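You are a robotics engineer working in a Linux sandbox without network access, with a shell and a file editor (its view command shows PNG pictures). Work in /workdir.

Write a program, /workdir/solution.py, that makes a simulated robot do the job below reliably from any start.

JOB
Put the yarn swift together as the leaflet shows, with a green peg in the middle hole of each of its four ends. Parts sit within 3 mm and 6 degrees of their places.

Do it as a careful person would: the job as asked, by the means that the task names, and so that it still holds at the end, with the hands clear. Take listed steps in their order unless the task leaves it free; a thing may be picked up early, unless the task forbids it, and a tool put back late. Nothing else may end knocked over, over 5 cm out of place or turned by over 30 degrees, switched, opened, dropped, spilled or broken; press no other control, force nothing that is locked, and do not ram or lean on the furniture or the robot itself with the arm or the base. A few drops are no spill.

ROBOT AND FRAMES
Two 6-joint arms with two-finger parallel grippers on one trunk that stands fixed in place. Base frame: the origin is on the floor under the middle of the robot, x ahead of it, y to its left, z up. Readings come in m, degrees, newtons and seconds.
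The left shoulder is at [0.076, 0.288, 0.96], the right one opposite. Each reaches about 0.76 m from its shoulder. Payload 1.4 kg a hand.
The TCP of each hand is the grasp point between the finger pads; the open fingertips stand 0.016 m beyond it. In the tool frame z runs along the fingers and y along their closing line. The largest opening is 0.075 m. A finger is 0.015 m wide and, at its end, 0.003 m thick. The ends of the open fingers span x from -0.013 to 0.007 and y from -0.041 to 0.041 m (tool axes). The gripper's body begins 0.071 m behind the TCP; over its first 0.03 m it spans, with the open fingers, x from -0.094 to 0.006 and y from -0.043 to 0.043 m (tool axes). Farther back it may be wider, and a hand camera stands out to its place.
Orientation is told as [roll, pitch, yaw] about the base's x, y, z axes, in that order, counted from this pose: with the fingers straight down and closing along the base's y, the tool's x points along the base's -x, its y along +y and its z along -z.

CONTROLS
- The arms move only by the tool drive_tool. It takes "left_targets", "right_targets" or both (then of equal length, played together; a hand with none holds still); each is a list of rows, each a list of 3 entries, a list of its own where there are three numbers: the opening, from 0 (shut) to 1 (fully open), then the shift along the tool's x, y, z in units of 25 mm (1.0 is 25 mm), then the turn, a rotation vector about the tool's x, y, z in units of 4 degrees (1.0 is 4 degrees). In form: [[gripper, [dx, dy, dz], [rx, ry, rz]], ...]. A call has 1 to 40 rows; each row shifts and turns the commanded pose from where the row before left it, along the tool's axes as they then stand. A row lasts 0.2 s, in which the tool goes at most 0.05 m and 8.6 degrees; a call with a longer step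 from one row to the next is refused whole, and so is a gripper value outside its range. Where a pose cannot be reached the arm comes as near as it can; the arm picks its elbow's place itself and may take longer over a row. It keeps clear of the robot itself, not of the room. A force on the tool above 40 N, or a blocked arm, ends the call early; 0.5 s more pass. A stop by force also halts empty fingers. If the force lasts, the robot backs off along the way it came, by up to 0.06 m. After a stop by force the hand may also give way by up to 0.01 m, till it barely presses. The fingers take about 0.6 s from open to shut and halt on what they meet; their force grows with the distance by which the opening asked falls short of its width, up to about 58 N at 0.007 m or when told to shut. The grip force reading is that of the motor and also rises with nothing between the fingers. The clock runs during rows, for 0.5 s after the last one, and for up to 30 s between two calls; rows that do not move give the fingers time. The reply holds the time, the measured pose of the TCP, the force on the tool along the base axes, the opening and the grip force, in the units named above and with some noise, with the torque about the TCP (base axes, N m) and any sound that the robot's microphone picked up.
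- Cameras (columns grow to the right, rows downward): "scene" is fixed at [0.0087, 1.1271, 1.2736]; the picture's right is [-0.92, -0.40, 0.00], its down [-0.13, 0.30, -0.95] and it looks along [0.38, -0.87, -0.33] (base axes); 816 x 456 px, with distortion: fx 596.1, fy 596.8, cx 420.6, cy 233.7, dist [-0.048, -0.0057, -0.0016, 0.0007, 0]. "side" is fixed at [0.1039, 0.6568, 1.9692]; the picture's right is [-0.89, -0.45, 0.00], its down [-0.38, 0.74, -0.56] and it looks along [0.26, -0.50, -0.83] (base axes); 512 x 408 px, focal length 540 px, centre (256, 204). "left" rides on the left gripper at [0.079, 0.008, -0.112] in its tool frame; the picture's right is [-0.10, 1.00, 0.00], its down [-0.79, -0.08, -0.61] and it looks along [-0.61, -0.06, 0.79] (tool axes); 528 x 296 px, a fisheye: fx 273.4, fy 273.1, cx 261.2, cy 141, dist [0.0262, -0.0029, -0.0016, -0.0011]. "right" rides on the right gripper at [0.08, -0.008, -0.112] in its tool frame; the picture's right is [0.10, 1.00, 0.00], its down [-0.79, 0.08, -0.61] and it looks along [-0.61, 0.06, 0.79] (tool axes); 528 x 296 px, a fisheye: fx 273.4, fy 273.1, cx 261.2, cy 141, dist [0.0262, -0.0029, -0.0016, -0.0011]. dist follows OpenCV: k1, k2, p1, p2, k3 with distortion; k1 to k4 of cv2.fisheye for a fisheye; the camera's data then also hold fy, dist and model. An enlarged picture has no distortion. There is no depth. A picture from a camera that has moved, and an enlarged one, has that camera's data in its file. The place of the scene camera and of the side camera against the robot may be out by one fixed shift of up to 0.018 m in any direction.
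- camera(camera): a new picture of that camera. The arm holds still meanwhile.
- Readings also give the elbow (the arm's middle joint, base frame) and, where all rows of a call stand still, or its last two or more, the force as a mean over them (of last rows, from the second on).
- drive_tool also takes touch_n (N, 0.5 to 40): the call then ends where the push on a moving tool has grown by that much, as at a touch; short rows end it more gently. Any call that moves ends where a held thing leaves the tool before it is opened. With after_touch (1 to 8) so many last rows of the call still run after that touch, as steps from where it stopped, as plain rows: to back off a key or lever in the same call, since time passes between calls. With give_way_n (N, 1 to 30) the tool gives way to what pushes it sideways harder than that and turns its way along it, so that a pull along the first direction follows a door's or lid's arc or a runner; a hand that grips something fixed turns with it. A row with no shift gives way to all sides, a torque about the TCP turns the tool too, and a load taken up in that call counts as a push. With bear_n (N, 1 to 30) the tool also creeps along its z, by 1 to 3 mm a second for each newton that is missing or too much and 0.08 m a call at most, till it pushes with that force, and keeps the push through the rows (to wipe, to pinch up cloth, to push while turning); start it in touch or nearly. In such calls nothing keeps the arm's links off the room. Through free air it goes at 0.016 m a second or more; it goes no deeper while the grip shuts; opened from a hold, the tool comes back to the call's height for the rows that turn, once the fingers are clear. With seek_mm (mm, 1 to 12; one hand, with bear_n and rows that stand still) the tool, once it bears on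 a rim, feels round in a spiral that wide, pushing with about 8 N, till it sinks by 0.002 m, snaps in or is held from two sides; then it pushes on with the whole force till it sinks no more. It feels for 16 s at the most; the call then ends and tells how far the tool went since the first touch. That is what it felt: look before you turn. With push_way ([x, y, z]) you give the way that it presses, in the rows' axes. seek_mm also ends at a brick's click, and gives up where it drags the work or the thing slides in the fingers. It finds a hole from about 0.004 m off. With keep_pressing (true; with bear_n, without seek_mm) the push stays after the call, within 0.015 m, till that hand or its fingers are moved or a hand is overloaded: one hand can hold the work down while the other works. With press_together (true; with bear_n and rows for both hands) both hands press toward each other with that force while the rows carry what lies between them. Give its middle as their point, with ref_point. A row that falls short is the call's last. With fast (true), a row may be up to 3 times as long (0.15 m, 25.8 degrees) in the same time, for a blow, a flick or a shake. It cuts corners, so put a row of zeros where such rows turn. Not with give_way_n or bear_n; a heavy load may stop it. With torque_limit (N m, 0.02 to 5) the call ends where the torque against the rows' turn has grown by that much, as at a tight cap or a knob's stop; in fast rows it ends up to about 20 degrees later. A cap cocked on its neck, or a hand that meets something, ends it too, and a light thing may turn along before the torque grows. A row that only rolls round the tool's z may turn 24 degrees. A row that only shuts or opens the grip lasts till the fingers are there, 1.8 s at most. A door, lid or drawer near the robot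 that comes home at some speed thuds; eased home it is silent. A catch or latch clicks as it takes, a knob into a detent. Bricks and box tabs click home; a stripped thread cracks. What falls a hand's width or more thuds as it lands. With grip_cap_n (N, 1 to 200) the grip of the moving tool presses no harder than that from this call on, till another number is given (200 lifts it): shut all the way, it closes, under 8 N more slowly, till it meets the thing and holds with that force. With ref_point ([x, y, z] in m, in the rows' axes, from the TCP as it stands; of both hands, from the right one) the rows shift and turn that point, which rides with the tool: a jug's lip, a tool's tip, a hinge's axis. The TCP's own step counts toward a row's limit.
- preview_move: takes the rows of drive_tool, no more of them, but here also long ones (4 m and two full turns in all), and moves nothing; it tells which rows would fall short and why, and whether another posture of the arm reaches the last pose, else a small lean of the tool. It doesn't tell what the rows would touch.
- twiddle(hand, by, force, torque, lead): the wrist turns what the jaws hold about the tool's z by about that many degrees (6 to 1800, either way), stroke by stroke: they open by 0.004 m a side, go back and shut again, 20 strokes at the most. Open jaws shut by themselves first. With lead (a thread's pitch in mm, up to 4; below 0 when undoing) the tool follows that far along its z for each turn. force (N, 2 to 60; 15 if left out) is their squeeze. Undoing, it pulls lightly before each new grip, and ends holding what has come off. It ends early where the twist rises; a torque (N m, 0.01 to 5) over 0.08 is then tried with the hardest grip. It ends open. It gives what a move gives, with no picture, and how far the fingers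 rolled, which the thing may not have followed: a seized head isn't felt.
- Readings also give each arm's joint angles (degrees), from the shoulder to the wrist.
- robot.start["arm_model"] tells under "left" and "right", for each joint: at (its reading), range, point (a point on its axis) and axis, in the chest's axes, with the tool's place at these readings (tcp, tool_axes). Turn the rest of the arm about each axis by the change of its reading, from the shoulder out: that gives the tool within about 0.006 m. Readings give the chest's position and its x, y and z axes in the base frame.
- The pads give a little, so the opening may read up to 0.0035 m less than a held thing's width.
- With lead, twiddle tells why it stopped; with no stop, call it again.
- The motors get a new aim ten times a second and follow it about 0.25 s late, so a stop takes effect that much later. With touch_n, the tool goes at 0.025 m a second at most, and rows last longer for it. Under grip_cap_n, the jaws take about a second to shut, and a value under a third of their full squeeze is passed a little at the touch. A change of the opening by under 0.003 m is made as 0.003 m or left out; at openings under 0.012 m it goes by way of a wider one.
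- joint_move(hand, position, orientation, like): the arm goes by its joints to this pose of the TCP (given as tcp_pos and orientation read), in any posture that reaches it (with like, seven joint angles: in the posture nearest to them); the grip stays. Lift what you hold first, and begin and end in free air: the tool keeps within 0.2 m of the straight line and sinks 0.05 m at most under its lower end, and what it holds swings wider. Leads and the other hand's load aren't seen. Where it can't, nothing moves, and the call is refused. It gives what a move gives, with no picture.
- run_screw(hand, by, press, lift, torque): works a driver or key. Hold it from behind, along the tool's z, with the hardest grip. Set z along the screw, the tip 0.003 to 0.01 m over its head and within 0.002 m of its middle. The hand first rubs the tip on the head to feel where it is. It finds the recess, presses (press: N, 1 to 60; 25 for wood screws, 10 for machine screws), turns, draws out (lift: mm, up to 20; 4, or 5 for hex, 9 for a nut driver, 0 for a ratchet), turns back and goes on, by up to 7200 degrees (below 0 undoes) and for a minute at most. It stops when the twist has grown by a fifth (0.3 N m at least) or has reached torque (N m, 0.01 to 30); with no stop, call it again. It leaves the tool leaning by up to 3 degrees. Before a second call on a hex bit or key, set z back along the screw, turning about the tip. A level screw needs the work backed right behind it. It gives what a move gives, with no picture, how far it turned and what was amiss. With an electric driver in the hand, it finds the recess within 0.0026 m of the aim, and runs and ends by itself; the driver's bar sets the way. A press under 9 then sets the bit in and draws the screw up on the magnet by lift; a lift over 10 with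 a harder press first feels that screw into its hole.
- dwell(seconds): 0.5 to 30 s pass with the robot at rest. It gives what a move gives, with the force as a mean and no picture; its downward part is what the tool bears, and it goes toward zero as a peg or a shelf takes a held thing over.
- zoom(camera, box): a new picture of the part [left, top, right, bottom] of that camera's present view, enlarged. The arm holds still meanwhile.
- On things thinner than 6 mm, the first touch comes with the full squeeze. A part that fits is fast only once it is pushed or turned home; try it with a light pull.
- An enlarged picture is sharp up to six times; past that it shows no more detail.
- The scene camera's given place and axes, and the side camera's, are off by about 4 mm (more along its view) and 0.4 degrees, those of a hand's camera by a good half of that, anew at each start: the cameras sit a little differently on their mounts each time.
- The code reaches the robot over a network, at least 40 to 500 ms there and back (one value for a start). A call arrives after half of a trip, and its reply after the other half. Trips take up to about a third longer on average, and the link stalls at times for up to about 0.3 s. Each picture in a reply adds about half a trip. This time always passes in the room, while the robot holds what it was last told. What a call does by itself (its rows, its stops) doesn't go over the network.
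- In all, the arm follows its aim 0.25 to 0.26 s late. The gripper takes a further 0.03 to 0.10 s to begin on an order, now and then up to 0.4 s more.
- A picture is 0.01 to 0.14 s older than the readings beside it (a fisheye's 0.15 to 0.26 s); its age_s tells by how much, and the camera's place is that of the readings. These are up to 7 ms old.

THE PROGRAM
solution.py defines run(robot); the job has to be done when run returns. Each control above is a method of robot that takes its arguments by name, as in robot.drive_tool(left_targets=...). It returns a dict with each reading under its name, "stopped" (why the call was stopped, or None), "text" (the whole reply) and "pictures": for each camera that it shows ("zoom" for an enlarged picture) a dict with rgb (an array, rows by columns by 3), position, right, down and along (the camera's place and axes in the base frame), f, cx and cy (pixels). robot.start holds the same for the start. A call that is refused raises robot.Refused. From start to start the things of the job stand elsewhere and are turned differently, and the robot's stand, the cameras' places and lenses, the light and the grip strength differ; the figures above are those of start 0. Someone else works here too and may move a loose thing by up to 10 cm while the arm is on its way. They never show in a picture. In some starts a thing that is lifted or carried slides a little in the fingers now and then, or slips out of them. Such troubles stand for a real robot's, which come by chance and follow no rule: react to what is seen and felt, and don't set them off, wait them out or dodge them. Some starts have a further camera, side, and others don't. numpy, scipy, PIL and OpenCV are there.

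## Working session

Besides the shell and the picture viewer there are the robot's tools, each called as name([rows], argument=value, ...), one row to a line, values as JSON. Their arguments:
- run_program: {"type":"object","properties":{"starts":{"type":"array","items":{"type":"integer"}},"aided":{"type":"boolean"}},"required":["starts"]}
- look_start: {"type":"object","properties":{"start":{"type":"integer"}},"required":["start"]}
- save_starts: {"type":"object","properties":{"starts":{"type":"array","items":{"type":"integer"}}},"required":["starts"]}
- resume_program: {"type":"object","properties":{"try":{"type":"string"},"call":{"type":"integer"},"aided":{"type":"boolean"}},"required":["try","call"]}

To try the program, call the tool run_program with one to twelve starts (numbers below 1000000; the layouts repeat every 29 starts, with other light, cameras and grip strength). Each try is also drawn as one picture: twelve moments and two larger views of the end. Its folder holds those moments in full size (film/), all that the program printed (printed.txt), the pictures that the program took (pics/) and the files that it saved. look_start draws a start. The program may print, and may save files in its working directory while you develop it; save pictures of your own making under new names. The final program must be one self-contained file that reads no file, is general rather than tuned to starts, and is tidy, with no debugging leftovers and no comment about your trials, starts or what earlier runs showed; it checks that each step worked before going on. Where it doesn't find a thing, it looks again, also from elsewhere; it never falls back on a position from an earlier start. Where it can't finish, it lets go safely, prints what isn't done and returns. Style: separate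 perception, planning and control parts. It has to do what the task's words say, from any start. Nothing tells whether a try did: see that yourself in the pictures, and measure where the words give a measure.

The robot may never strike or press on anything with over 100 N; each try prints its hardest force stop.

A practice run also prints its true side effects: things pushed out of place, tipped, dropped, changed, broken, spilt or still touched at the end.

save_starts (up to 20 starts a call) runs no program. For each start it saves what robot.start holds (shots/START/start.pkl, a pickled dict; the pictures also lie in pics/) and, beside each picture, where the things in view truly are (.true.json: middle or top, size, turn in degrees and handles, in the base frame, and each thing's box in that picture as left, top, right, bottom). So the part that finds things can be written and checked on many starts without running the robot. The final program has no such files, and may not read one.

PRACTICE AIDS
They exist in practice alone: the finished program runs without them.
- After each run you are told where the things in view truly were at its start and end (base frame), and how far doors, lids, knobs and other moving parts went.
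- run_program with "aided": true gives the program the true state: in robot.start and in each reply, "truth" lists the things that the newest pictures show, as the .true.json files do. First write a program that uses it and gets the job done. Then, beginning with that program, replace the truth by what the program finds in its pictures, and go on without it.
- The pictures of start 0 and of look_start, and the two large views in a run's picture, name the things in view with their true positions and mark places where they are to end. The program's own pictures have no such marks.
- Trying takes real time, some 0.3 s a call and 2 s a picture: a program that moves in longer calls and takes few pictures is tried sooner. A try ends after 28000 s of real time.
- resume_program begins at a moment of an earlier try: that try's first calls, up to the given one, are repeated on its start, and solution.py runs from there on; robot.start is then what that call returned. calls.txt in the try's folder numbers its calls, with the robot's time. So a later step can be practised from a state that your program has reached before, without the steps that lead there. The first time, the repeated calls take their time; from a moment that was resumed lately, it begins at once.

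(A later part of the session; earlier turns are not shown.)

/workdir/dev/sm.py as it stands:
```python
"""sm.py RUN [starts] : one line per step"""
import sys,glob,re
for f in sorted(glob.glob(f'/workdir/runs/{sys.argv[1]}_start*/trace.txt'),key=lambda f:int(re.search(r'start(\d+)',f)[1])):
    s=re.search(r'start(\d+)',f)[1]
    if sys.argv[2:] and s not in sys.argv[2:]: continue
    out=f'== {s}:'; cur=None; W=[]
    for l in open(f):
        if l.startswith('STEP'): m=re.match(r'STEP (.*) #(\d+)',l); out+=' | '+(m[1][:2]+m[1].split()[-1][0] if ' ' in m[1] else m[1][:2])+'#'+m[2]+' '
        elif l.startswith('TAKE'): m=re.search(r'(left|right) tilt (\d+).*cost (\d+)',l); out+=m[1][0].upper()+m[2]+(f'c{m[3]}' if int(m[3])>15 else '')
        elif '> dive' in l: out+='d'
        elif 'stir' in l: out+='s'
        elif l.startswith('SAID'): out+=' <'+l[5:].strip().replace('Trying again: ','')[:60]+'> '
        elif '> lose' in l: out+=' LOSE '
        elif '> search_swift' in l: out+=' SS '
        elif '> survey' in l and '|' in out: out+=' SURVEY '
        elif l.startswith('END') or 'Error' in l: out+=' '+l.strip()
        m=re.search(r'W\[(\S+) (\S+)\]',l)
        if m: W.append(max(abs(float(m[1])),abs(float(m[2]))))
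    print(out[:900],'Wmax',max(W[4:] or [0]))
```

```bash
cd /workdir && python3 dev/sm.py 027
```

```text
== 1: | ba#39 L15 <the hand did not get to the base.> L15 LOSE  <the base is not where it was.> L15L15 <the hand did not get to the base.>  | crf#154 L15dd | di#256 R25c23 LOSE  <the disc is not where it was.> R15c22d | loa#294 L15dddddd | upa#421 L15 LOSE  <the upper arm is not where it was.> L15ddd | thp#478 R20ds | sep#522 R28d | fop#556 R10dd | fip#604 R20ddd LOSE  | sep#685  SURVEY  <Not finished: could not find the second peg.>  END real 1840s cpu 183s calls 817 Wmax 43.0
== 2: | ba#12 L25 | crf#31 L15 <the left hand was stopped (stopped in row 16 (left hand): th>  LOSE L15ds | di#77 R25c34d | loa#118 L15d | upa#144 L15d | sep#170 L28dssdssd <the second peg has slipped.>  <the swift is not where it was.>  SS  <Not finished: could not find the swift.>  END real 835s cpu 89s calls 274 Wmax 14.0
== 3: | ba#12 L15 | crf#31 L15ds | di#70 R42c28ddddddd <the disc has slipped.>  <the disc has slipped.> ddddddd <the hand did not come to rest over the disc's place.> d <the swift is not where it was.>  SS  <Not finished: could not find the swift.>  END real 1026s cpu 178s calls 412 Wmax 6.0
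== 4: | ba#12 R25 | crf#32 L35 LOSE  <the cross foot is not where it was.> L35 LOSE  <the cross foot is not where it was.> L35 LOSE  <the cross foot is not where it was.> L35 LOSE  <the cross foot is not where it was.> L35 LOSE  <the cross foot is not where it was.> L35 LOSE  <the cross foot is not where it was.> L35 LOSE  <the cross foot is not where it was.> L35 LOSE  <the cross foot is not where it was.> L35 LOSE  <the cross foot is not where it was.> L35 LOSE  <the cross foot is not where it was.>  <Not finished: the cross foot does not sit in its place.>  END real 292s cpu 43s calls 142 Wmax 4.0
== 6: | ba#24 L15 | crf#43 L15d | di#79 R35c25ds | loa#119 L15ds | upa#157 L15d | sep#183 L42ds | thp#216 L28dssdssds | fip#301 R20dd | fop#362 R20d LOSE  LOSE  LOSE  LOSE  | sep#426 L20 LOSE  <the second peg is not where it was.> L28 LOSE  <the second peg is not where it was.> L28 LOSE  <the second peg is not where it was.> L28 LOSE  <the second peg is not where it was.> L28 LOSE  <the second peg is not where it was.> L28 LOSE  <the second peg is not where it was.> L28 LOSE  <the second peg is not where it was.> L28 LOSE  <the second peg is not where it was.> L28 LOSE  <the second peg is not where it was.> L28 LOSE  <the second peg is not where it was.>  <Not finished: the second peg does not sit in its place.>  END real 1393s cpu 164s calls 500 Wmax 28.0
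== 7: | ba#24 R15 | crf#54 L15ds | di#100  <Not finished: the disc is out of reach.>  END real 236s cpu 30s calls 101 Wmax 17.0
== 8: | ba#24  | crf#24  <Not finished: the cross foot is out of reach.>  END real 105s cpu 21s calls 25 Wmax 5.0
== 9: | ba#24 L15 | crf#51 L15dss | di#86 R35c24d | loa#139 L15ds | upa#172 L15dss | thp#210 R28d | fop#239 R42ddsd | fip#300 R20dd | sep#348 R20d LOSE  SURVEY  <Not finished: could not find the second peg.>  END real 1445s cpu 131s calls 534 Wmax 21.0
== 10: | ba#39  | crf#39 L15d | di#67 R15c20d | loa#98 L15d | upa#126 L15dss | fip#158 R20dd | thp#213 R10 LOSE  <the third peg is not where it was.> R10d | sep#246 R20d | fop#280 R20 LOSE  <the fourth peg is not where it was.> R10dd LOSE  SURVEY  <Not finished: could not find the fourth peg.>  END real 1241s cpu 125s calls 479 Wmax 122.0
== 12: | ba#24  | crf#24 L15d | di#57 R25c23dd | loa#104 L15d | upa#134 L15d | sep#162 R35ds | thp#206 R42ds | fip#243 R20ddddd | fop#351 R20d <the fourth peg has slipped.>  <the swift is not where it was.>  SS d <the fourth peg has slipped.>  <the swift is not where it was.>  SS d <the swift is not where it was.>  SS  <the fourth peg has slipped.> dd LOSE  LOSE  LOSE  | sep#570  SURVEY  <Not finished: could not find the first peg, second peg, thir>  END real 2411s cpu 303s calls 704 Wmax 22.0
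```

```bash
cd /workdir; ls; wc -l src/*.py dev/*.py; python3 dev/sm.py 027
```

```text
bak
build.sh
dev
pics
runs
shots
solution.py
src
start0
summ.py
   403 src/a_geometry.py
   727 src/b_perception.py
   174 src/c_planning.py
   132 src/d_control.py
   487 src/e_job.py
    32 dev/bias.py
     9 dev/c2.py
    21 dev/col.py
    17 dev/common.py
    10 dev/crop.py
    16 dev/e1.py
    15 dev/e10.py
    19 dev/e2.py
    18 dev/e3.py
    39 dev/e4.py
    12 dev/e5.py
    11 dev/e6.py
    13 dev/e7.py
    13 dev/e8.py
    16 dev/e9.py
    69 dev/fit0.py
    25 dev/fr.py
    20 dev/fr2.py
    29 dev/kin0.py
    58 dev/lib0.py
    12 dev/lint.py
    14 dev/mont.py
    36 dev/p_friction.py
    30 dev/p_noise.py
    20 dev/p_release.py
    29 dev/pg.py
    29 dev/pg2.py
    19 dev/play.py
     7 dev/play2.py
     7 dev/play3.py
    11 dev/play4.py
     8 dev/play5.py
    11 dev/plot.py
    38 dev/relook.py
    37 dev/relook_old.py
    39 dev/replay.py
     5 dev/resume.py
    49 dev/slam.py
    19 dev/sm.py
    26 dev/t1.py
    36 dev/t10.py
    41 dev/t2.py
    10 dev/t20.py
    15 dev/t21.py
    31 dev/t22.py
    20 dev/t23.py
     7 dev/t24.py
    26 dev/t25.py
    24 dev/t3.py
    29 dev/t4.py
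    35 dev/t5.py
     5 dev/t6.py
    23 dev/t7.py
     8 dev/t8.py
    17 dev/t9.py
     6 dev/tru.py
    46 dev/truecam.py
    19 dev/x_calib.py
    98 dev/z_debug.py
  3327 total
== 1: | ba#39 L15 <the hand did not get to the base.> L15 LOSE  <the base is not where it was.> L15L15 <the hand did not get to the base.>  | crf#154 L15dd | di#256 R25c23 LOSE  <the disc is not where it was.> R15c22d | loa#294 L15dddddd | upa#421 L15 LOSE  <the upper arm is not where it was.> L15ddd | thp#478 R20ds | sep#522 R28d | fop#556 R10dd | fip#604 R20ddd LOSE  | sep#685  SURVEY  <Not finished: could not find the second peg.>  END real 1840s cpu 183s calls 817 Wmax 43.0
== 2: | ba#12 L25 | crf#31 L15 <the left hand was stopped (stopped in row 16 (left hand): th>  LOSE L15ds | di#77 R25c34d | loa#118 L15d | upa#144 L15d | sep#170 L28dssdssd <the second peg has slipped.>  <the swift is not where it was.>  SS  <Not finished: could not find the swift.>  END real 835s cpu 89s calls 274 Wmax 14.0
== 3: | ba#12 L15 | crf#31 L15ds | di#70 R42c28ddddddd <the disc has slipped.>  <the disc has slipped.> ddddddd <the hand did not come to rest over the disc's place.> d <the swift is not where it was.>  SS  <Not finished: could not find the swift.>  END real 1026s cpu 178s calls 412 Wmax 6.0
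== 4: | ba#12 R25 | crf#32 L35 LOSE  <the cross foot is not where it was.> L35 LOSE  <the cross foot is not where it was.> L35 LOSE  <the cross foot is not where it was.> L35 LOSE  <the cross foot is not where it was.> L35 LOSE  <the cross foot is not where it was.> L35 LOSE  <the cross foot is not where it was.> L35 LOSE  <the cross foot is not where it was.> L35 LOSE  <the cross foot is not where it was.> L35 LOSE  <the cross foot is not where it was.> L35 LOSE  <the cross foot is not where it was.>  <Not finished: the cross foot does not sit in its place.>  END real 292s cpu 43s calls 142 Wmax 4.0
== 6: | ba#24 L15 | crf#43 L15d | di#79 R35c25ds | loa#119 L15ds | upa#157 L15d | sep#183 L42ds | thp#216 L28dssdssds | fip#301 R20dd | fop#362 R20d LOSE  LOSE  LOSE  LOSE  | sep#426 L20 LOSE  <the second peg is not where it was.> L28 LOSE  <the second peg is not where it was.> L28 LOSE  <the second peg is not where it was.> L28 LOSE  <the second peg is not where it was.> L28 LOSE  <the second peg is not where it was.> L28 LOSE  <the second peg is not where it was.> L28 LOSE  <the second peg is not where it was.> L28 LOSE  <the second peg is not where it was.> L28 LOSE  <the second peg is not where it was.> L28 LOSE  <the second peg is not where it was.>  <Not finished: the second peg does not sit in its place.>  END real 1393s cpu 164s calls 500 Wmax 28.0
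== 7: | ba#24 R15 | crf#54 L15ds | di#100  <Not finished: the disc is out of reach.>  END real 236s cpu 30s calls 101 Wmax 17.0
== 8: | ba#24  | crf#24  <Not finished: the cross foot is out of reach.>  END real 105s cpu 21s calls 25 Wmax 5.0
== 9: | ba#24 L15 | crf#51 L15dss | di#86 R35c24d | loa#139 L15ds | upa#172 L15dss | thp#210 R28d | fop#239 R42ddsd | fip#300 R20dd | sep#348 R20d LOSE  SURVEY  <Not finished: could not find the second peg.>  END real 1445s cpu 131s calls 534 Wmax 21.0
== 10: | ba#39  | crf#39 L15d | di#67 R15c20d | loa#98 L15d | upa#126 L15dss | fip#158 R20dd | thp#213 R10 LOSE  <the third peg is not where it was.> R10d | sep#246 R20d | fop#280 R20 LOSE  <the fourth peg is not where it was.> R10dd LOSE  SURVEY  <Not finished: could not find the fourth peg.>  END real 1241s cpu 125s calls 479 Wmax 122.0
== 12: | ba#24  | crf#24 L15d | di#57 R25c23dd | loa#104 L15d | upa#134 L15d | sep#162 R35ds | thp#206 R42ds | fip#243 R20ddddd | fop#351 R20d <the fourth peg has slipped.>  <the swift is not where it was.>  SS d <the fourth peg has slipped.>  <the swift is not where it was.>  SS d <the swift is not where it was.>  SS  <the fourth peg has slipped.> dd LOSE  LOSE  LOSE  | sep#570  SURVEY  <Not finished: could not find the first peg, second peg, thir>  END real 2411s cpu 303s calls 704 Wmax 22.0
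```

```bash
cd /workdir; cat src/a_geometry.py
```

```text
"""Builds the yarn swift: base, cross foot, bearing disc, two arms, four pegs.

Every part is located by fitting its edge model to a hand camera's picture. The part in
the hand and the place where it belongs are measured in the same picture, so the arm's own
errors drop out. Lengths are in metres, angles in degrees unless a name says otherwise.
"""
import copy
import itertools
from dataclasses import dataclass, field, replace

import cv2
import numpy as np
from scipy.linalg import block_diag
from scipy.spatial.transform import Rotation

# ======================================================================================
# Geometry
# ======================================================================================

UP = np.array([0.0, 0.0, 1.0])
FINGERS_DOWN = np.diag([-1.0, 1.0, -1.0])


def rigid(rotation=np.eye(3), position=(0.0, 0.0, 0.0)):
    pose = np.eye(4)
    pose[:3, :3], pose[:3, 3] = rotation, position
    return pose


def inverse(pose):
    return np.linalg.inv(pose)


def carry(pose, points):
    """The points, given in the pose's frame, in the frame that the pose is given in."""
    return np.asarray(points, float) @ pose[:3, :3].T + pose[:3, 3]


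def shift(x=0.0, y=0.0, z=0.0):
    return rigid(position=(x, y, z))


def turn(axis, degrees):
    vector = np.zeros(3)
    vector["xyz".index(axis)] = np.radians(degrees)
    return rigid(cv2.Rodrigues(vector)[0])


def twist(vector):
    """The pose made of a shift (first three entries) and a rotation vector in radians."""
    return rigid(cv2.Rodrigues(np.asarray(vector[3:], float))[0], vector[:3])


def untwist(pose):
    return np.r_[pose[:3, 3], Rotation.from_matrix(pose[:3, :3]).as_rotvec()]


def swayed(pivot, vector):
    """The motion that shifts the pivot and turns about it, along the room's axes."""
    return shift(*pivot) @ twist(vector) @ shift(*-pivot)


def sway_between(first, second):
    return np.r_[second[:3, 3] - first[:3, 3], untwist(second @ inverse(first))[3:]]


def level(x, y, z, yaw=0.0):
    return shift(x, y, z) @ turn("z", yaw)


def raised(pose, height):
    return shift(z=height) @ pose


def pointing(tilt):
    """A tool frame whose fingers lean from straight down toward +x by tilt."""
    return turn("y", -tilt) @ rigid(FINGERS_DOWN)


def yaw_of(pose):
    return np.degrees(np.arctan2(pose[1, 0], pose[0, 0]))


def lean_of(pose):
    """The angle between the pose's z axis and the vertical, either way up."""
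    return np.degrees(np.arccos(min(1.0, abs(pose[2, 2]))))


def wrap(angle, period=360.0):
    return (angle + period / 2) % period - period / 2


def unit(vectors):
    vectors = np.asarray(vectors, float)
    return vectors / (np.linalg.norm(vectors, axis=-1, keepdims=True) + 1e-12)


def apart(first, second):
    """Distance and angle between two poses."""
    step = untwist(inverse(first) @ second)
    return np.linalg.norm(step[:3]), np.degrees(np.linalg.norm(step[3:]))


def spread(xy, z, lean, yaw):
    """Standard deviations of a pose, from millimetres and degrees."""
    return np.r_[np.r_[np.ones(2) * xy, z] / 1000, np.radians(np.r_[np.ones(2) * lean, yaw])]


# ======================================================================================
# The robot
# ======================================================================================

ARM_ROOT = {"left": np.array([0.06, 0.3, 0.96]), "right": np.array([0.06, -0.3, 0.96])}
SHOULDER_OUT, UPPER_ARM, FOREARM, WRIST_DROP = 0.02, 0.264, (0.245, 0.06), 0.074
TCP_FROM_WRIST = np.array([-0.044, 0.0, -0.1662])
JOINT_RANGE = np.array([[-140, 140], [-48, 118], [16, 175], [-88, 88], [-88, 88], [-118, 118]])
JOINT_STIFFNESS = np.array([160, 160, 160, 30, 30, 30])     # newton metres a radian
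FULL_OPENING = 0.075


def forward(side, joints):
    """The tool pose at these joint angles: swing, shoulder, elbow, pitch, roll, twist."""
    swing, shoulder, elbow, pitch, roll, spin = joints
    return (level(*ARM_ROOT[side], swing) @ shift(SHOULDER_OUT) @ turn("y", shoulder)
            @ shift(z=UPPER_ARM) @ turn("y", elbow - 90) @ shift(FOREARM[0], 0, FOREARM[1])
            @ turn("y", pitch - 90) @ shift(z=-WRIST_DROP) @ turn("x", roll) @ turn("z", spin)
            @ rigid(FINGERS_DOWN, TCP_FROM_WRIST))


def joints_of(side, poses):
    """Joint angles for one or many tool poses, and how far each is from a stretched arm."""
    hand = poses[..., :3, :3] @ FINGERS_DOWN
    wrist = poses[..., :3, 3] - hand @ TCP_FROM_WRIST - ARM_ROOT[side]
    swing = np.arctan2(wrist[..., 1], wrist[..., 0])
    c, s = np.cos(swing), np.sin(swing)
    outward = c[..., None] * hand[..., 0, :] + s[..., None] * hand[..., 1, :]
    across = c[..., None] * hand[..., 1, :] - s[..., None] * hand[..., 0, :]
    slope = np.arctan2(outward[..., 2], hand[..., 2, 2])
    roll = np.arcsin(np.clip(-across[..., 2], -1, 1))
    spin = np.arctan2(across[..., 0], across[..., 1])
    out = np.hypot(wrist[..., 0], wrist[..., 1]) - SHOULDER_OUT + WRIST_DROP * np.sin(slope)
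    up = wrist[..., 2] + WRIST_DROP * np.cos(slope)
    span, forearm = np.hypot(out, up), np.hypot(*FOREARM)
    bend = np.arccos(np.clip((span**2 - UPPER_ARM**2 - forearm**2) / (2 * UPPER_ARM * forearm), -1, 1))
    shoulder = np.arctan2(out, up) - np.arctan2(forearm * np.sin(bend), UPPER_ARM + forearm * np.cos(bend))
    elbow = bend + np.arctan2(FOREARM[1], FOREARM[0])
    joints = np.stack([swing, shoulder, elbow, np.pi + slope - shoulder - elbow, roll, spin], axis=-1)
    return np.degrees(joints), UPPER_ARM + forearm - span


class ArmModel:
    """An arm's kinematics and its errors (degrees and millimetres), as far as its camera has revealed them.

    Joint offsets and shifts of tool and base last; a small sway of the tool comes and goes with the posture.
    """
    OFFSETS, TOOL, BASE, SWAY = slice(0, 6), slice(6, 9), slice(9, 12), slice(12, 18)

    def __init__(self, side):
        self.side, self.errors = side, np.zeros(18)

    def _parts(self, errors):
        sway = twist(errors[self.SWAY] * spread(1, 1, 1, 1))
        return errors[self.OFFSETS], shift(*errors[self.TOOL] / 1000), sway[:3, :3], sway[:3, 3] + errors[self.BASE] / 1000

    def true_pose(self, read, change=0.0):
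        offsets, tool, rotation, displacement = self._parts(self.errors + change)
        pose = forward(self.side, joints_of(self.side, read)[0] + offsets) @ tool
        return rigid(rotation @ pose[:3, :3], pose[:3, 3] + displacement)

    def read_joints(self, poses):
        offsets, tool, rotation, displacement = self._parts(self.errors)
        poses = np.array(poses)
        poses[..., :3, :3], poses[..., :3, 3] = rotation.T @ poses[..., :3, :3], poses[..., :3, 3] - displacement
        joints, slack = joints_of(self.side, poses @ inverse(tool))
        return joints - offsets, slack

    def read_pose(self, pose):
        return forward(self.side, self.read_joints(pose)[0])

    def joint_errors(self, read):
        """By how much the true joint angles differ from their readings at this pose."""
        return joints_of(self.side, self.true_pose(read))[0] - joints_of(self.side, read)[0]

    def margin(self, poses):
        """The room left at each pose, true or as read: degrees to a joint's stop, or millimetres of stretch."""
        joints, slack = (np.array(both) for both in zip(self.read_joints(poses), joints_of(self.side, poses)))
        room = np.minimum(joints - JOINT_RANGE[:, 0], JOINT_RANGE[:, 1] - joints)
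        return np.minimum(room.min(axis=-1), 1000 * slack).min(axis=0)

    def sensitivity(self, read):
        """How the tool's true pose changes with each of the errors."""
        pose, steps = self.true_pose(read), np.eye(len(self.errors))
        return np.array([sway_between(pose, self.true_pose(read, 0.01 * step)) / 0.01 for step in steps]).T


# A finger's cross-sections along the tool's z: (z, rear x, front x, thickness).
FINGER_SECTIONS = [(0.016, -0.013, 0.005, 0.003), (0.0, -0.022, 0.006, 0.007),
                   (-0.02, -0.036, 0.006, 0.014), (-0.058, -0.08, 0.006, 0.029),
                   (-0.075, -0.094, 0.006, 0.029)]
PALM = ((-0.094, -0.048, -0.2), (0.006, 0.048, -0.064))


def corners(low, high):
    return np.array(list(itertools.product(*zip(low, high))), float)


def gripper_hulls(opening):
    """Convex pieces of the gripper in the tool frame, each as its corner points."""
    hulls = [corners(*PALM)]
    for sign in (-1, 1):
        rings = [[(x, sign * (opening / 2 + y), z) for x in (rear, front) for y in (0, thick)]
                 for z, rear, front, thick in FINGER_SECTIONS]
        hulls += [np.array(a + b) for a, b in zip(rings, rings[1:])]
    return hulls


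def gripper_points(opening):
    """Points on the fingers, and on the palm, wrist and camera, in the tool frame."""
    z, rear, front, thick = np.array(FINGER_SECTIONS[::-1]).T
    fingers = [(x, sign * (opening / 2 + y), height)
               for height in np.arange(0.016, -0.07, -0.006) for sign in (-1, 1)
               for x in np.linspace(np.interp(height, z, rear), np.interp(height, z, front), 5)
               for y in (0, np.interp(height, z, thick))]
    palm = itertools.product(np.linspace(-0.094, 0.006, 7), np.linspace(-0.048, 0.048, 7),
                             np.linspace(-0.27, -0.064, 10))
    camera = itertools.product(np.linspace(0.02, 0.096, 6), (-0.022, 0, 0.022), (-0.128, -0.112, -0.096))
    return np.array(fingers), np.array(list(palm) + list(camera))


# ======================================================================================
# The parts
# ======================================================================================

TABLE = 0.74
BAR_WIDTH, BAR_HEIGHT, NOTCH_WIDTH, NOTCH_BEVEL = 0.034, 0.018, 0.0346, 0.0015
FOOT_LENGTH, ARM_LENGTH = 0.24, 0.32
BORE_RADIUS, HOLE_RADIUS, HOLE_OFFSETS = 0.0053, 0.005, (0.07, 0.105, 0.14)
PIN_RADIUS, PIN_TOP, PIN_BEVEL = 0.005, 0.051, 0.002
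DISC_RADIUS, DISC_HEIGHT, DISC_BEVEL = 0.024, 0.012, 0.001
PEG_RADIUS, PEG_LENGTH, TENON_RADIUS, TENON_LENGTH = 0.0079, 0.085, 0.0048, 0.017
BOARD_SIZE, RAIL_TOP, SOCKET_TOP = (0.33, 0.25, 0.006), 0.014, 0.024

WOOD, DARK, GREEN, WHITE, SLATE, STEEL = range(6)
EDGE = np.dtype([("point", float, 3), ("tangent", float, 3), ("face", float, 3),
                 ("other_face", float, 3), ("colour", int), ("hole", bool), ("kind", int)])


def edge_samples(points, tangents, face, other_face, colour, hole=False):
    """Points along an edge between two faces; edges between like faces are of one kind."""
    samples = np.zeros(len(points), EDGE)
    for name, value in zip(EDGE.names, (points, tangents, face, other_face, colour, hole)):
        samples[name] = value
    samples["kind"] = hash((colour, *np.round(np.r_[samples["face"][0], samples["other_face"][0]], 2)))
    return samples


def straight_edge(start, end, face, other_face, colour, spacing=0.002):
    start, run = np.asarray(start, float), np.subtract(end, start)
    count = max(1, round(np.linalg.norm(run) / spacing))
    shares = (np.arange(count)[:, None] + 0.5) / count
    return edge_samples(start + shares * run, unit(run), face, other_face, colour)


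def round_edge(centre, radius, face, other_face, colour, hole=False):
    """A circle about z; each of its two faces is given as (radial, axial) normal."""
    count = int(np.clip(radius / (0.00015 if colour == GREEN else 0.00025), 20, 72))
    angles = (np.arange(count) + 0.5) * 2 * np.pi / count
    radial = np.c_[np.cos(angles), np.sin(angles), 0 * angles]
    normals = [unit(out * radial + up * UP) for out, up in (face, other_face)]
    return edge_samples(centre + radius * radial, np.cross(UP, radial), *normals, colour, hole)


def hole_rims(x, radius, bottom, top, colour):
    return [round_edge((x, 0, z), radius, (0, way), (-1, 0), colour, hole=True)
            for z, way in ((bottom, -1), (top, 1))]


@dataclass(eq=False)
class Shape:
    """Sharp edges, and the solids (boxes, and cylinders about z) that a part is made of."""
    colour: int
    edges: np.ndarray
    boxes: list = field(default_factory=list)        # (low corner, high corner)
    cylinders: list = field(default_factory=list)    # (radius, bottom, top, colour)

    def bounds(self):
        return self.edges["point"].min(axis=0), self.edges["point"].max(axis=0)

    def outline(self, eye):
        """The edges, with the lines at which the cylinders curve out of sight."""
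        pieces, distance = [self.edges], np.hypot(eye[0], eye[1])
        toward = unit([eye[0], eye[1], 0.0])
        for (radius, bottom, top, colour), sign in itertools.product(self.cylinders, (-1, 1)):
            if distance > radius:
                share = radius / distance
                out = share * toward + sign * np.sqrt(1 - share**2) * np.cross(UP, toward)
                pieces.append(straight_edge(radius * out + bottom * UP, radius * out + top * UP,
                                            unit(out + 0.2 * toward), unit(out - 0.2 * toward),
                                            colour, spacing=0.001))
        return np.concatenate(pieces)

    def distance(self, points):
        """How far each point is from the part; below zero inside it."""
        gaps = [np.maximum(low - points, points - high) for low, high in self.boxes]
        gaps += [np.c_[np.hypot(points[:, 0], points[:, 1]) - radius,
                       np.maximum(bottom - points[:, 2], points[:, 2] - top)]
                 for radius, bottom, top, _ in self.cylinders]
        return np.min([np.linalg.norm(np.maximum(gap, 0), axis=1) + np.minimum(gap.max(axis=1), 0)
                       for gap in gaps], axis=0)

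    def hides(self, points, eye):
        """Whether the sight line from each point to the eye passes through the part."""
        rays = eye - points
        rays[abs(rays) < 1e-9] = 1e-9
        hidden = np.zeros(len(points), bool)
        for low, high in self.boxes:
            a, b = (low - points) / rays, (high - points) / rays
            enter, leave = np.minimum(a, b).max(axis=1), np.maximum(a, b).min(axis=1)
            hidden |= (leave > np.maximum(enter, 0)) & (enter < 1)
        for radius, bottom, top, _ in self.cylinders:
            square = (rays[:, :2]**2).sum(axis=1)
            middle = -(points[:, :2] * rays[:, :2]).sum(axis=1) / square
            half = middle**2 - ((points[:, :2]**2).sum(axis=1) - radius**2) / square
            root = np.sqrt(np.maximum(half, 0))
            a, b = (bottom - points[:, 2]) / rays[:, 2], (top - points[:, 2]) / rays[:, 2]
            enter = np.maximum(middle - root, np.minimum(a, b))
            leave = np.minimum(middle + root, np.maximum(a, b))
            hidden |= (half > 0) & (leave > np.maximum(enter, 0)) & (enter < 1)
        return hidden


def bar_shape(length, colour, notch_up, holes=(), pin=False):
    """A bar along x with a half-lap notch; the origin is the middle of the notch's floor."""
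    w, h, n, b = BAR_WIDTH / 2, BAR_HEIGHT / 2, NOTCH_WIDTH / 2, NOTCH_BEVEL
    way, end = (1 if notch_up else -1), length / 2
    half = [(end, -h), (end, h), (n + b, h), (n, h - b), (n, 0)]
    profile = np.array([(x, 0, way * z) for x, z in half + [(-x, z) for x, z in half[::-1]]])
    runs = np.roll(profile, -1, axis=0) - profile
    normals = way * unit(np.cross((0, 1, 0), runs))
    edges, side = [], np.array([0, w, 0])
    for i, (point, run, normal) in enumerate(zip(profile, runs, normals)):
        edges += [straight_edge(point + s * side, point + run + s * side, normal, (0, s, 0), colour)
                  for s in (-1, 1)]
        if point[2] != 0:
            edges.append(straight_edge(point - side, point + side, normals[i - 1], normal, colour))
    for x in holes:
        edges += hole_rims(x, HOLE_RADIUS, -h, h, colour) + hole_rims(-x, HOLE_RADIUS, -h, h, colour)
    cylinders = []
    if pin:
        cylinders = [(PIN_RADIUS, 0.0, PIN_TOP - PIN_BEVEL, STEEL)]
        edges += [round_edge((0, 0, PIN_TOP - PIN_BEVEL), PIN_RADIUS, (1, 1), (1, 0), STEEL),
                  round_edge((0, 0, PIN_TOP), PIN_RADIUS - PIN_BEVEL, (0, 1), (1, 1), STEEL)]
    else:
        edges += hole_rims(0.0, BORE_RADIUS, *sorted((0.0, -way * h)), colour)
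    blocks = [(-end, end, -h, 0), (n + b, end, 0, h), (-end, -n - b, 0, h),
              (n, n + b, 0, h - b), (-n - b, -n, 0, h - b)]
    boxes = [(np.array([x0, -w, min(way * z0, way * z1)]), np.array([x1, w, max(way * z0, way * z1)]))
             for x0, x1, z0, z1 in blocks]
    return Shape(colour, np.concatenate(edges), boxes, cylinders)


def disc_shape():
    """The bearing disc about z; the origin is its middle."""
    h, b, edges = DISC_HEIGHT / 2, DISC_BEVEL, []
    for way in (-1, 1):
        edges += [round_edge((0, 0, way * h), DISC_RADIUS - b, (0, way), (1, way), WHITE),
                  round_edge((0, 0, way * (h - b)), DISC_RADIUS, (1, way), (1, 0), WHITE),
                  round_edge((0, 0, way * (h - b)), BORE_RADIUS, (0, way), (-1, 0), WHITE, hole=True)]
    return Shape(WHITE, np.concatenate(edges), cylinders=[(DISC_RADIUS, b - h, h - b, WHITE)])


def peg_shape(tenon):
    """A peg along z; the origin is the middle of its shoulder, with the tenon below."""
    b, tip = 0.001, 0.0015
    edges = [round_edge((0, 0, PEG_LENGTH), PEG_RADIUS - b, (0, 1), (1, 1), GREEN),
             round_edge((0, 0, PEG_LENGTH - b), PEG_RADIUS, (1, 1), (1, 0), GREEN),
             round_edge((0, 0, 0), PEG_RADIUS, (0, -1), (1, 0), GREEN)]
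    cylinders = [(PEG_RADIUS, 0.0, PEG_LENGTH - b, GREEN)]
    if tenon:
        edges += [round_edge((0, 0, tip - TENON_LENGTH), TENON_RADIUS, (1, -1), (1, 0), WOOD),
                  round_edge((0, 0, -TENON_LENGTH), TENON_RADIUS - tip, (0, -1), (1, -1), WOOD)]
        cylinders.append((TENON_RADIUS, tip - TENON_LENGTH, 0.0, WOOD))
    return Shape(GREEN, np.concatenate(edges), cylinders=cylinders)


def board_shape():
    """The slate-coloured top of a parts board; the origin is its middle."""
    x, y = BOARD_SIZE[0] / 2, BOARD_SIZE[1] / 2
    ring = np.array([(x, y, 0), (-x, y, 0), (-x, -y, 0), (x, -y, 0)])
    edges = [straight_edge(a, b, UP, unit(0.1 * unit(a + b) - UP), SLATE, spacing=0.005)
             for a, b in zip(ring, np.roll(ring, -1, axis=0))]
    return Shape(SLATE, np.concatenate(edges), [(np.array([-x, -y, -BOARD_SIZE[2]]), np.array([x, y, -0.001]))])


BASE = bar_shape(FOOT_LENGTH, DARK, True, pin=True)
FOOT = bar_shape(FOOT_LENGTH, DARK, False)
LOWER_ARM = bar_shape(ARM_LENGTH, WOOD, True, HOLE_OFFSETS)
UPPER_ARM_BAR = bar_shape(ARM_LENGTH, WOOD, False, HOLE_OFFSETS)
DISC, BOARD = disc_shape(), board_shape()
PEG, SEATED_PEG = peg_shape(tenon=True), peg_shape(tenon=False)
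PEGS_SWEEP = Shape(GREEN, SEATED_PEG.edges, cylinders=[(HOLE_OFFSETS[1] + PEG_RADIUS, 0.0, PEG_LENGTH, GREEN)])
```

```bash
cd /workdir; cat src/d_control.py
```

```text
# ======================================================================================
# Control
# ======================================================================================

ROW_SHIFT, ROW_TURN, ROWS_PER_CALL = 0.025, 4.0, 40
LARGEST_LAG = spread(12, 25, 3, 3)
WIDE_VIEW = np.radians([-41, -31, 41, 31])


class Mishap(Exception):
    """A step went wrong in a way that calls for a fresh look and another go."""


class SwiftLost(Mishap):
    """The swift is not where it was last seen."""


class Hand:
    """One arm with its gripper and camera; all poses are true ones, as far as they are known."""

    def __init__(self, robot, side):
        self.robot, self.side, self.arm = robot, side, ArmModel(side)
        self._note(robot.start)
        shot = robot.start["pictures"][side]
        self.focal, self.centre, self.size = shot["f"], (shot["cx"], shot["cy"]), shot["rgb"].shape[1::-1]
        self.mount = self.told_mount = inverse(self.read) @ camera_pose(shot)
        self.aim, self.order = self.read, min(1.0, self.opening / FULL_OPENING)
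        self.lag, self.gains = np.zeros(6), None

    def _note(self, reply):
        angles = reply[f"{self.side}_orientation"]
        self.read = rigid(Rotation.from_euler("xyz", angles, degrees=True).as_matrix() @ FINGERS_DOWN,
                          reply[f"{self.side}_tcp_pos"])
        self.opening = reply[f"{self.side}_gripper_width"]

    @property
    def pose(self):
        return self.arm.true_pose(self.read)

    def _drive(self, aims, **options):
        """Sends the commanded pose through the aims."""
        aims = [self.aim, *aims, aims[-1]]
        steps = [untwist(inverse(first) @ second) for first, second in zip(aims, aims[1:])]
        rows = [[self.order, (step[:3] / ROW_SHIFT).tolist(), (np.degrees(step[3:]) / ROW_TURN).tolist()]
                for step in steps]
        for first in range(0, len(rows), ROWS_PER_CALL):
            reply = self.robot.drive_tool(**{f"{self.side}_targets": rows[first:first + ROWS_PER_CALL]}, **options)
            self._note(reply)
            if reply["stopped"]:
                self.aim = self.read
                raise Mishap(f"the {self.side} hand was stopped ({reply['stopped']})")
        self.aim = aims[-1]

    def _glide(self, waypoints, pace):
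        """Rows' aims through the waypoints, easing in and out of each leg.

        The arm strays from its readings where the joints' errors change quickly, so it goes slowly there.
        """
        aims, start, shares = [], self.aim, np.linspace(0, 1, 9)
        for end in waypoints:
            poses = blend(self.side, start, end, shares)
            joints, errors = joints_of(self.side, np.array(poses))[0], [self.arm.joint_errors(pose) for pose in poses]
            steps = np.c_[np.array([apart(*pair) for pair in zip(poses, poses[1:])]) / (pace, 4),
                          np.diff(joints, axis=0) / 4.5, np.diff(errors, axis=0) / 0.6]
            rows = np.r_[0, np.cumsum(abs(steps).max(axis=1))]
            count = int(np.ceil(rows[-1] - 0.01))
            eased = rows[-1] * (1 - np.cos(np.pi * np.arange(1, count) / max(count, 1))) / 2
            aims += blend(self.side, start, end, np.interp(eased, rows, shares)) + [end] * (count > 0)
            start = end
        return aims or [start]

    def move(self, *waypoints, pace=0.025):
        """Goes through free air; ends within a few millimetres of the last waypoint."""
        for _ in range(2):
            self._drive(self._glide([self.arm.read_pose(pose) for pose in waypoints], pace))
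            if np.all(abs(sway_between(self.read, self.aim)) < LARGEST_LAG):
                return
            self.aim, waypoints = self.read, waypoints[-1:]     # the robot has cut a row short

    def nudge(self, *waypoints, pace=0.008, touching=False):
        """Goes through poses nearby, making up for what the arm trails its command by in free air."""
        if not touching:
            self.lag = np.clip(sway_between(self.read, self.aim), -2 * LARGEST_LAG, 2 * LARGEST_LAG)
        goals = [self.arm.read_pose(pose) for pose in waypoints]
        self._drive(self._glide([swayed(goal[:3, 3], self.lag) @ goal for goal in goals], pace))

    def give(self, point):
        """The motion by which the soft arm yields to one newton that pushes up at the point."""
        joints, tip = joints_of(self.side, self.read)[0], self.pose[:3, 3]
        slopes = np.array([sway_between(self.read, forward(self.side, joints + 0.01 * step)) for step in np.eye(6)])
        slopes /= np.radians(0.01)
        return slopes.T @ (slopes @ np.r_[UP, np.cross(point - tip, UP)] / JOINT_STIFFNESS)

    def press(self, point, force):
        """Pushes straight down at the point with about this force, and lets up again."""
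        low = swayed(self.aim[:3, 3], -force * self.give(point)) @ self.aim
        self._drive(blend(self.side, self.aim, low, [0.2, 0.4, 0.6, 0.8, 1, 1, 1, 0.6, 0.3, 0]))

    def stir(self, radius):
        """Circles sideways about the present aim, to free a part that rests on a rim."""
        angles = np.radians(np.arange(0, 481, 40))
        self._drive([shift(radius * np.cos(angle), radius * np.sin(angle)) @ self.aim for angle in angles] + [self.aim])

    def set_opening(self, opening):
        self.order = opening / FULL_OPENING
        self._drive([self.aim] * 3)

    def wait(self, seconds):
        self._note(self.robot.dwell(seconds=seconds))

    def view_of(self, points):
        """The angles, left, top, right and bottom, within which the camera sees the points."""
        local = carry(inverse(self.pose @ self.mount), points)
        angles = unit(local[:, :2]) * np.arctan2(np.hypot(local[:, 0], local[:, 1]), local[:, 2])[:, None]
        return np.r_[angles.min(axis=0) - 0.05, angles.max(axis=0) + 0.05]

    def picture(self, reckoning, view):
        box = np.clip(view * self.focal + np.tile(self.centre, 2), 0, np.tile(self.size, 2))
        shot = self.robot.zoom(camera=self.side, box=[int(edge) for edge in box])["pictures"]["zoom"]
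        self.read = camera_pose(shot) @ inverse(self.told_mount)
        picture = Picture(shot, self.mount, *reckoning.expect(self.arm, self.read), self.opening, self.gains)
        self.gains = picture.gains
        return picture

    def recentre(self, offset):
        """Takes in that the camera shows the middle of the jaws this far along the tool's y."""
        self.mount = shift(y=-offset) @ self.mount
        self.arm.errors[self.arm.TOOL] += (0, 1000 * offset, 0)
```

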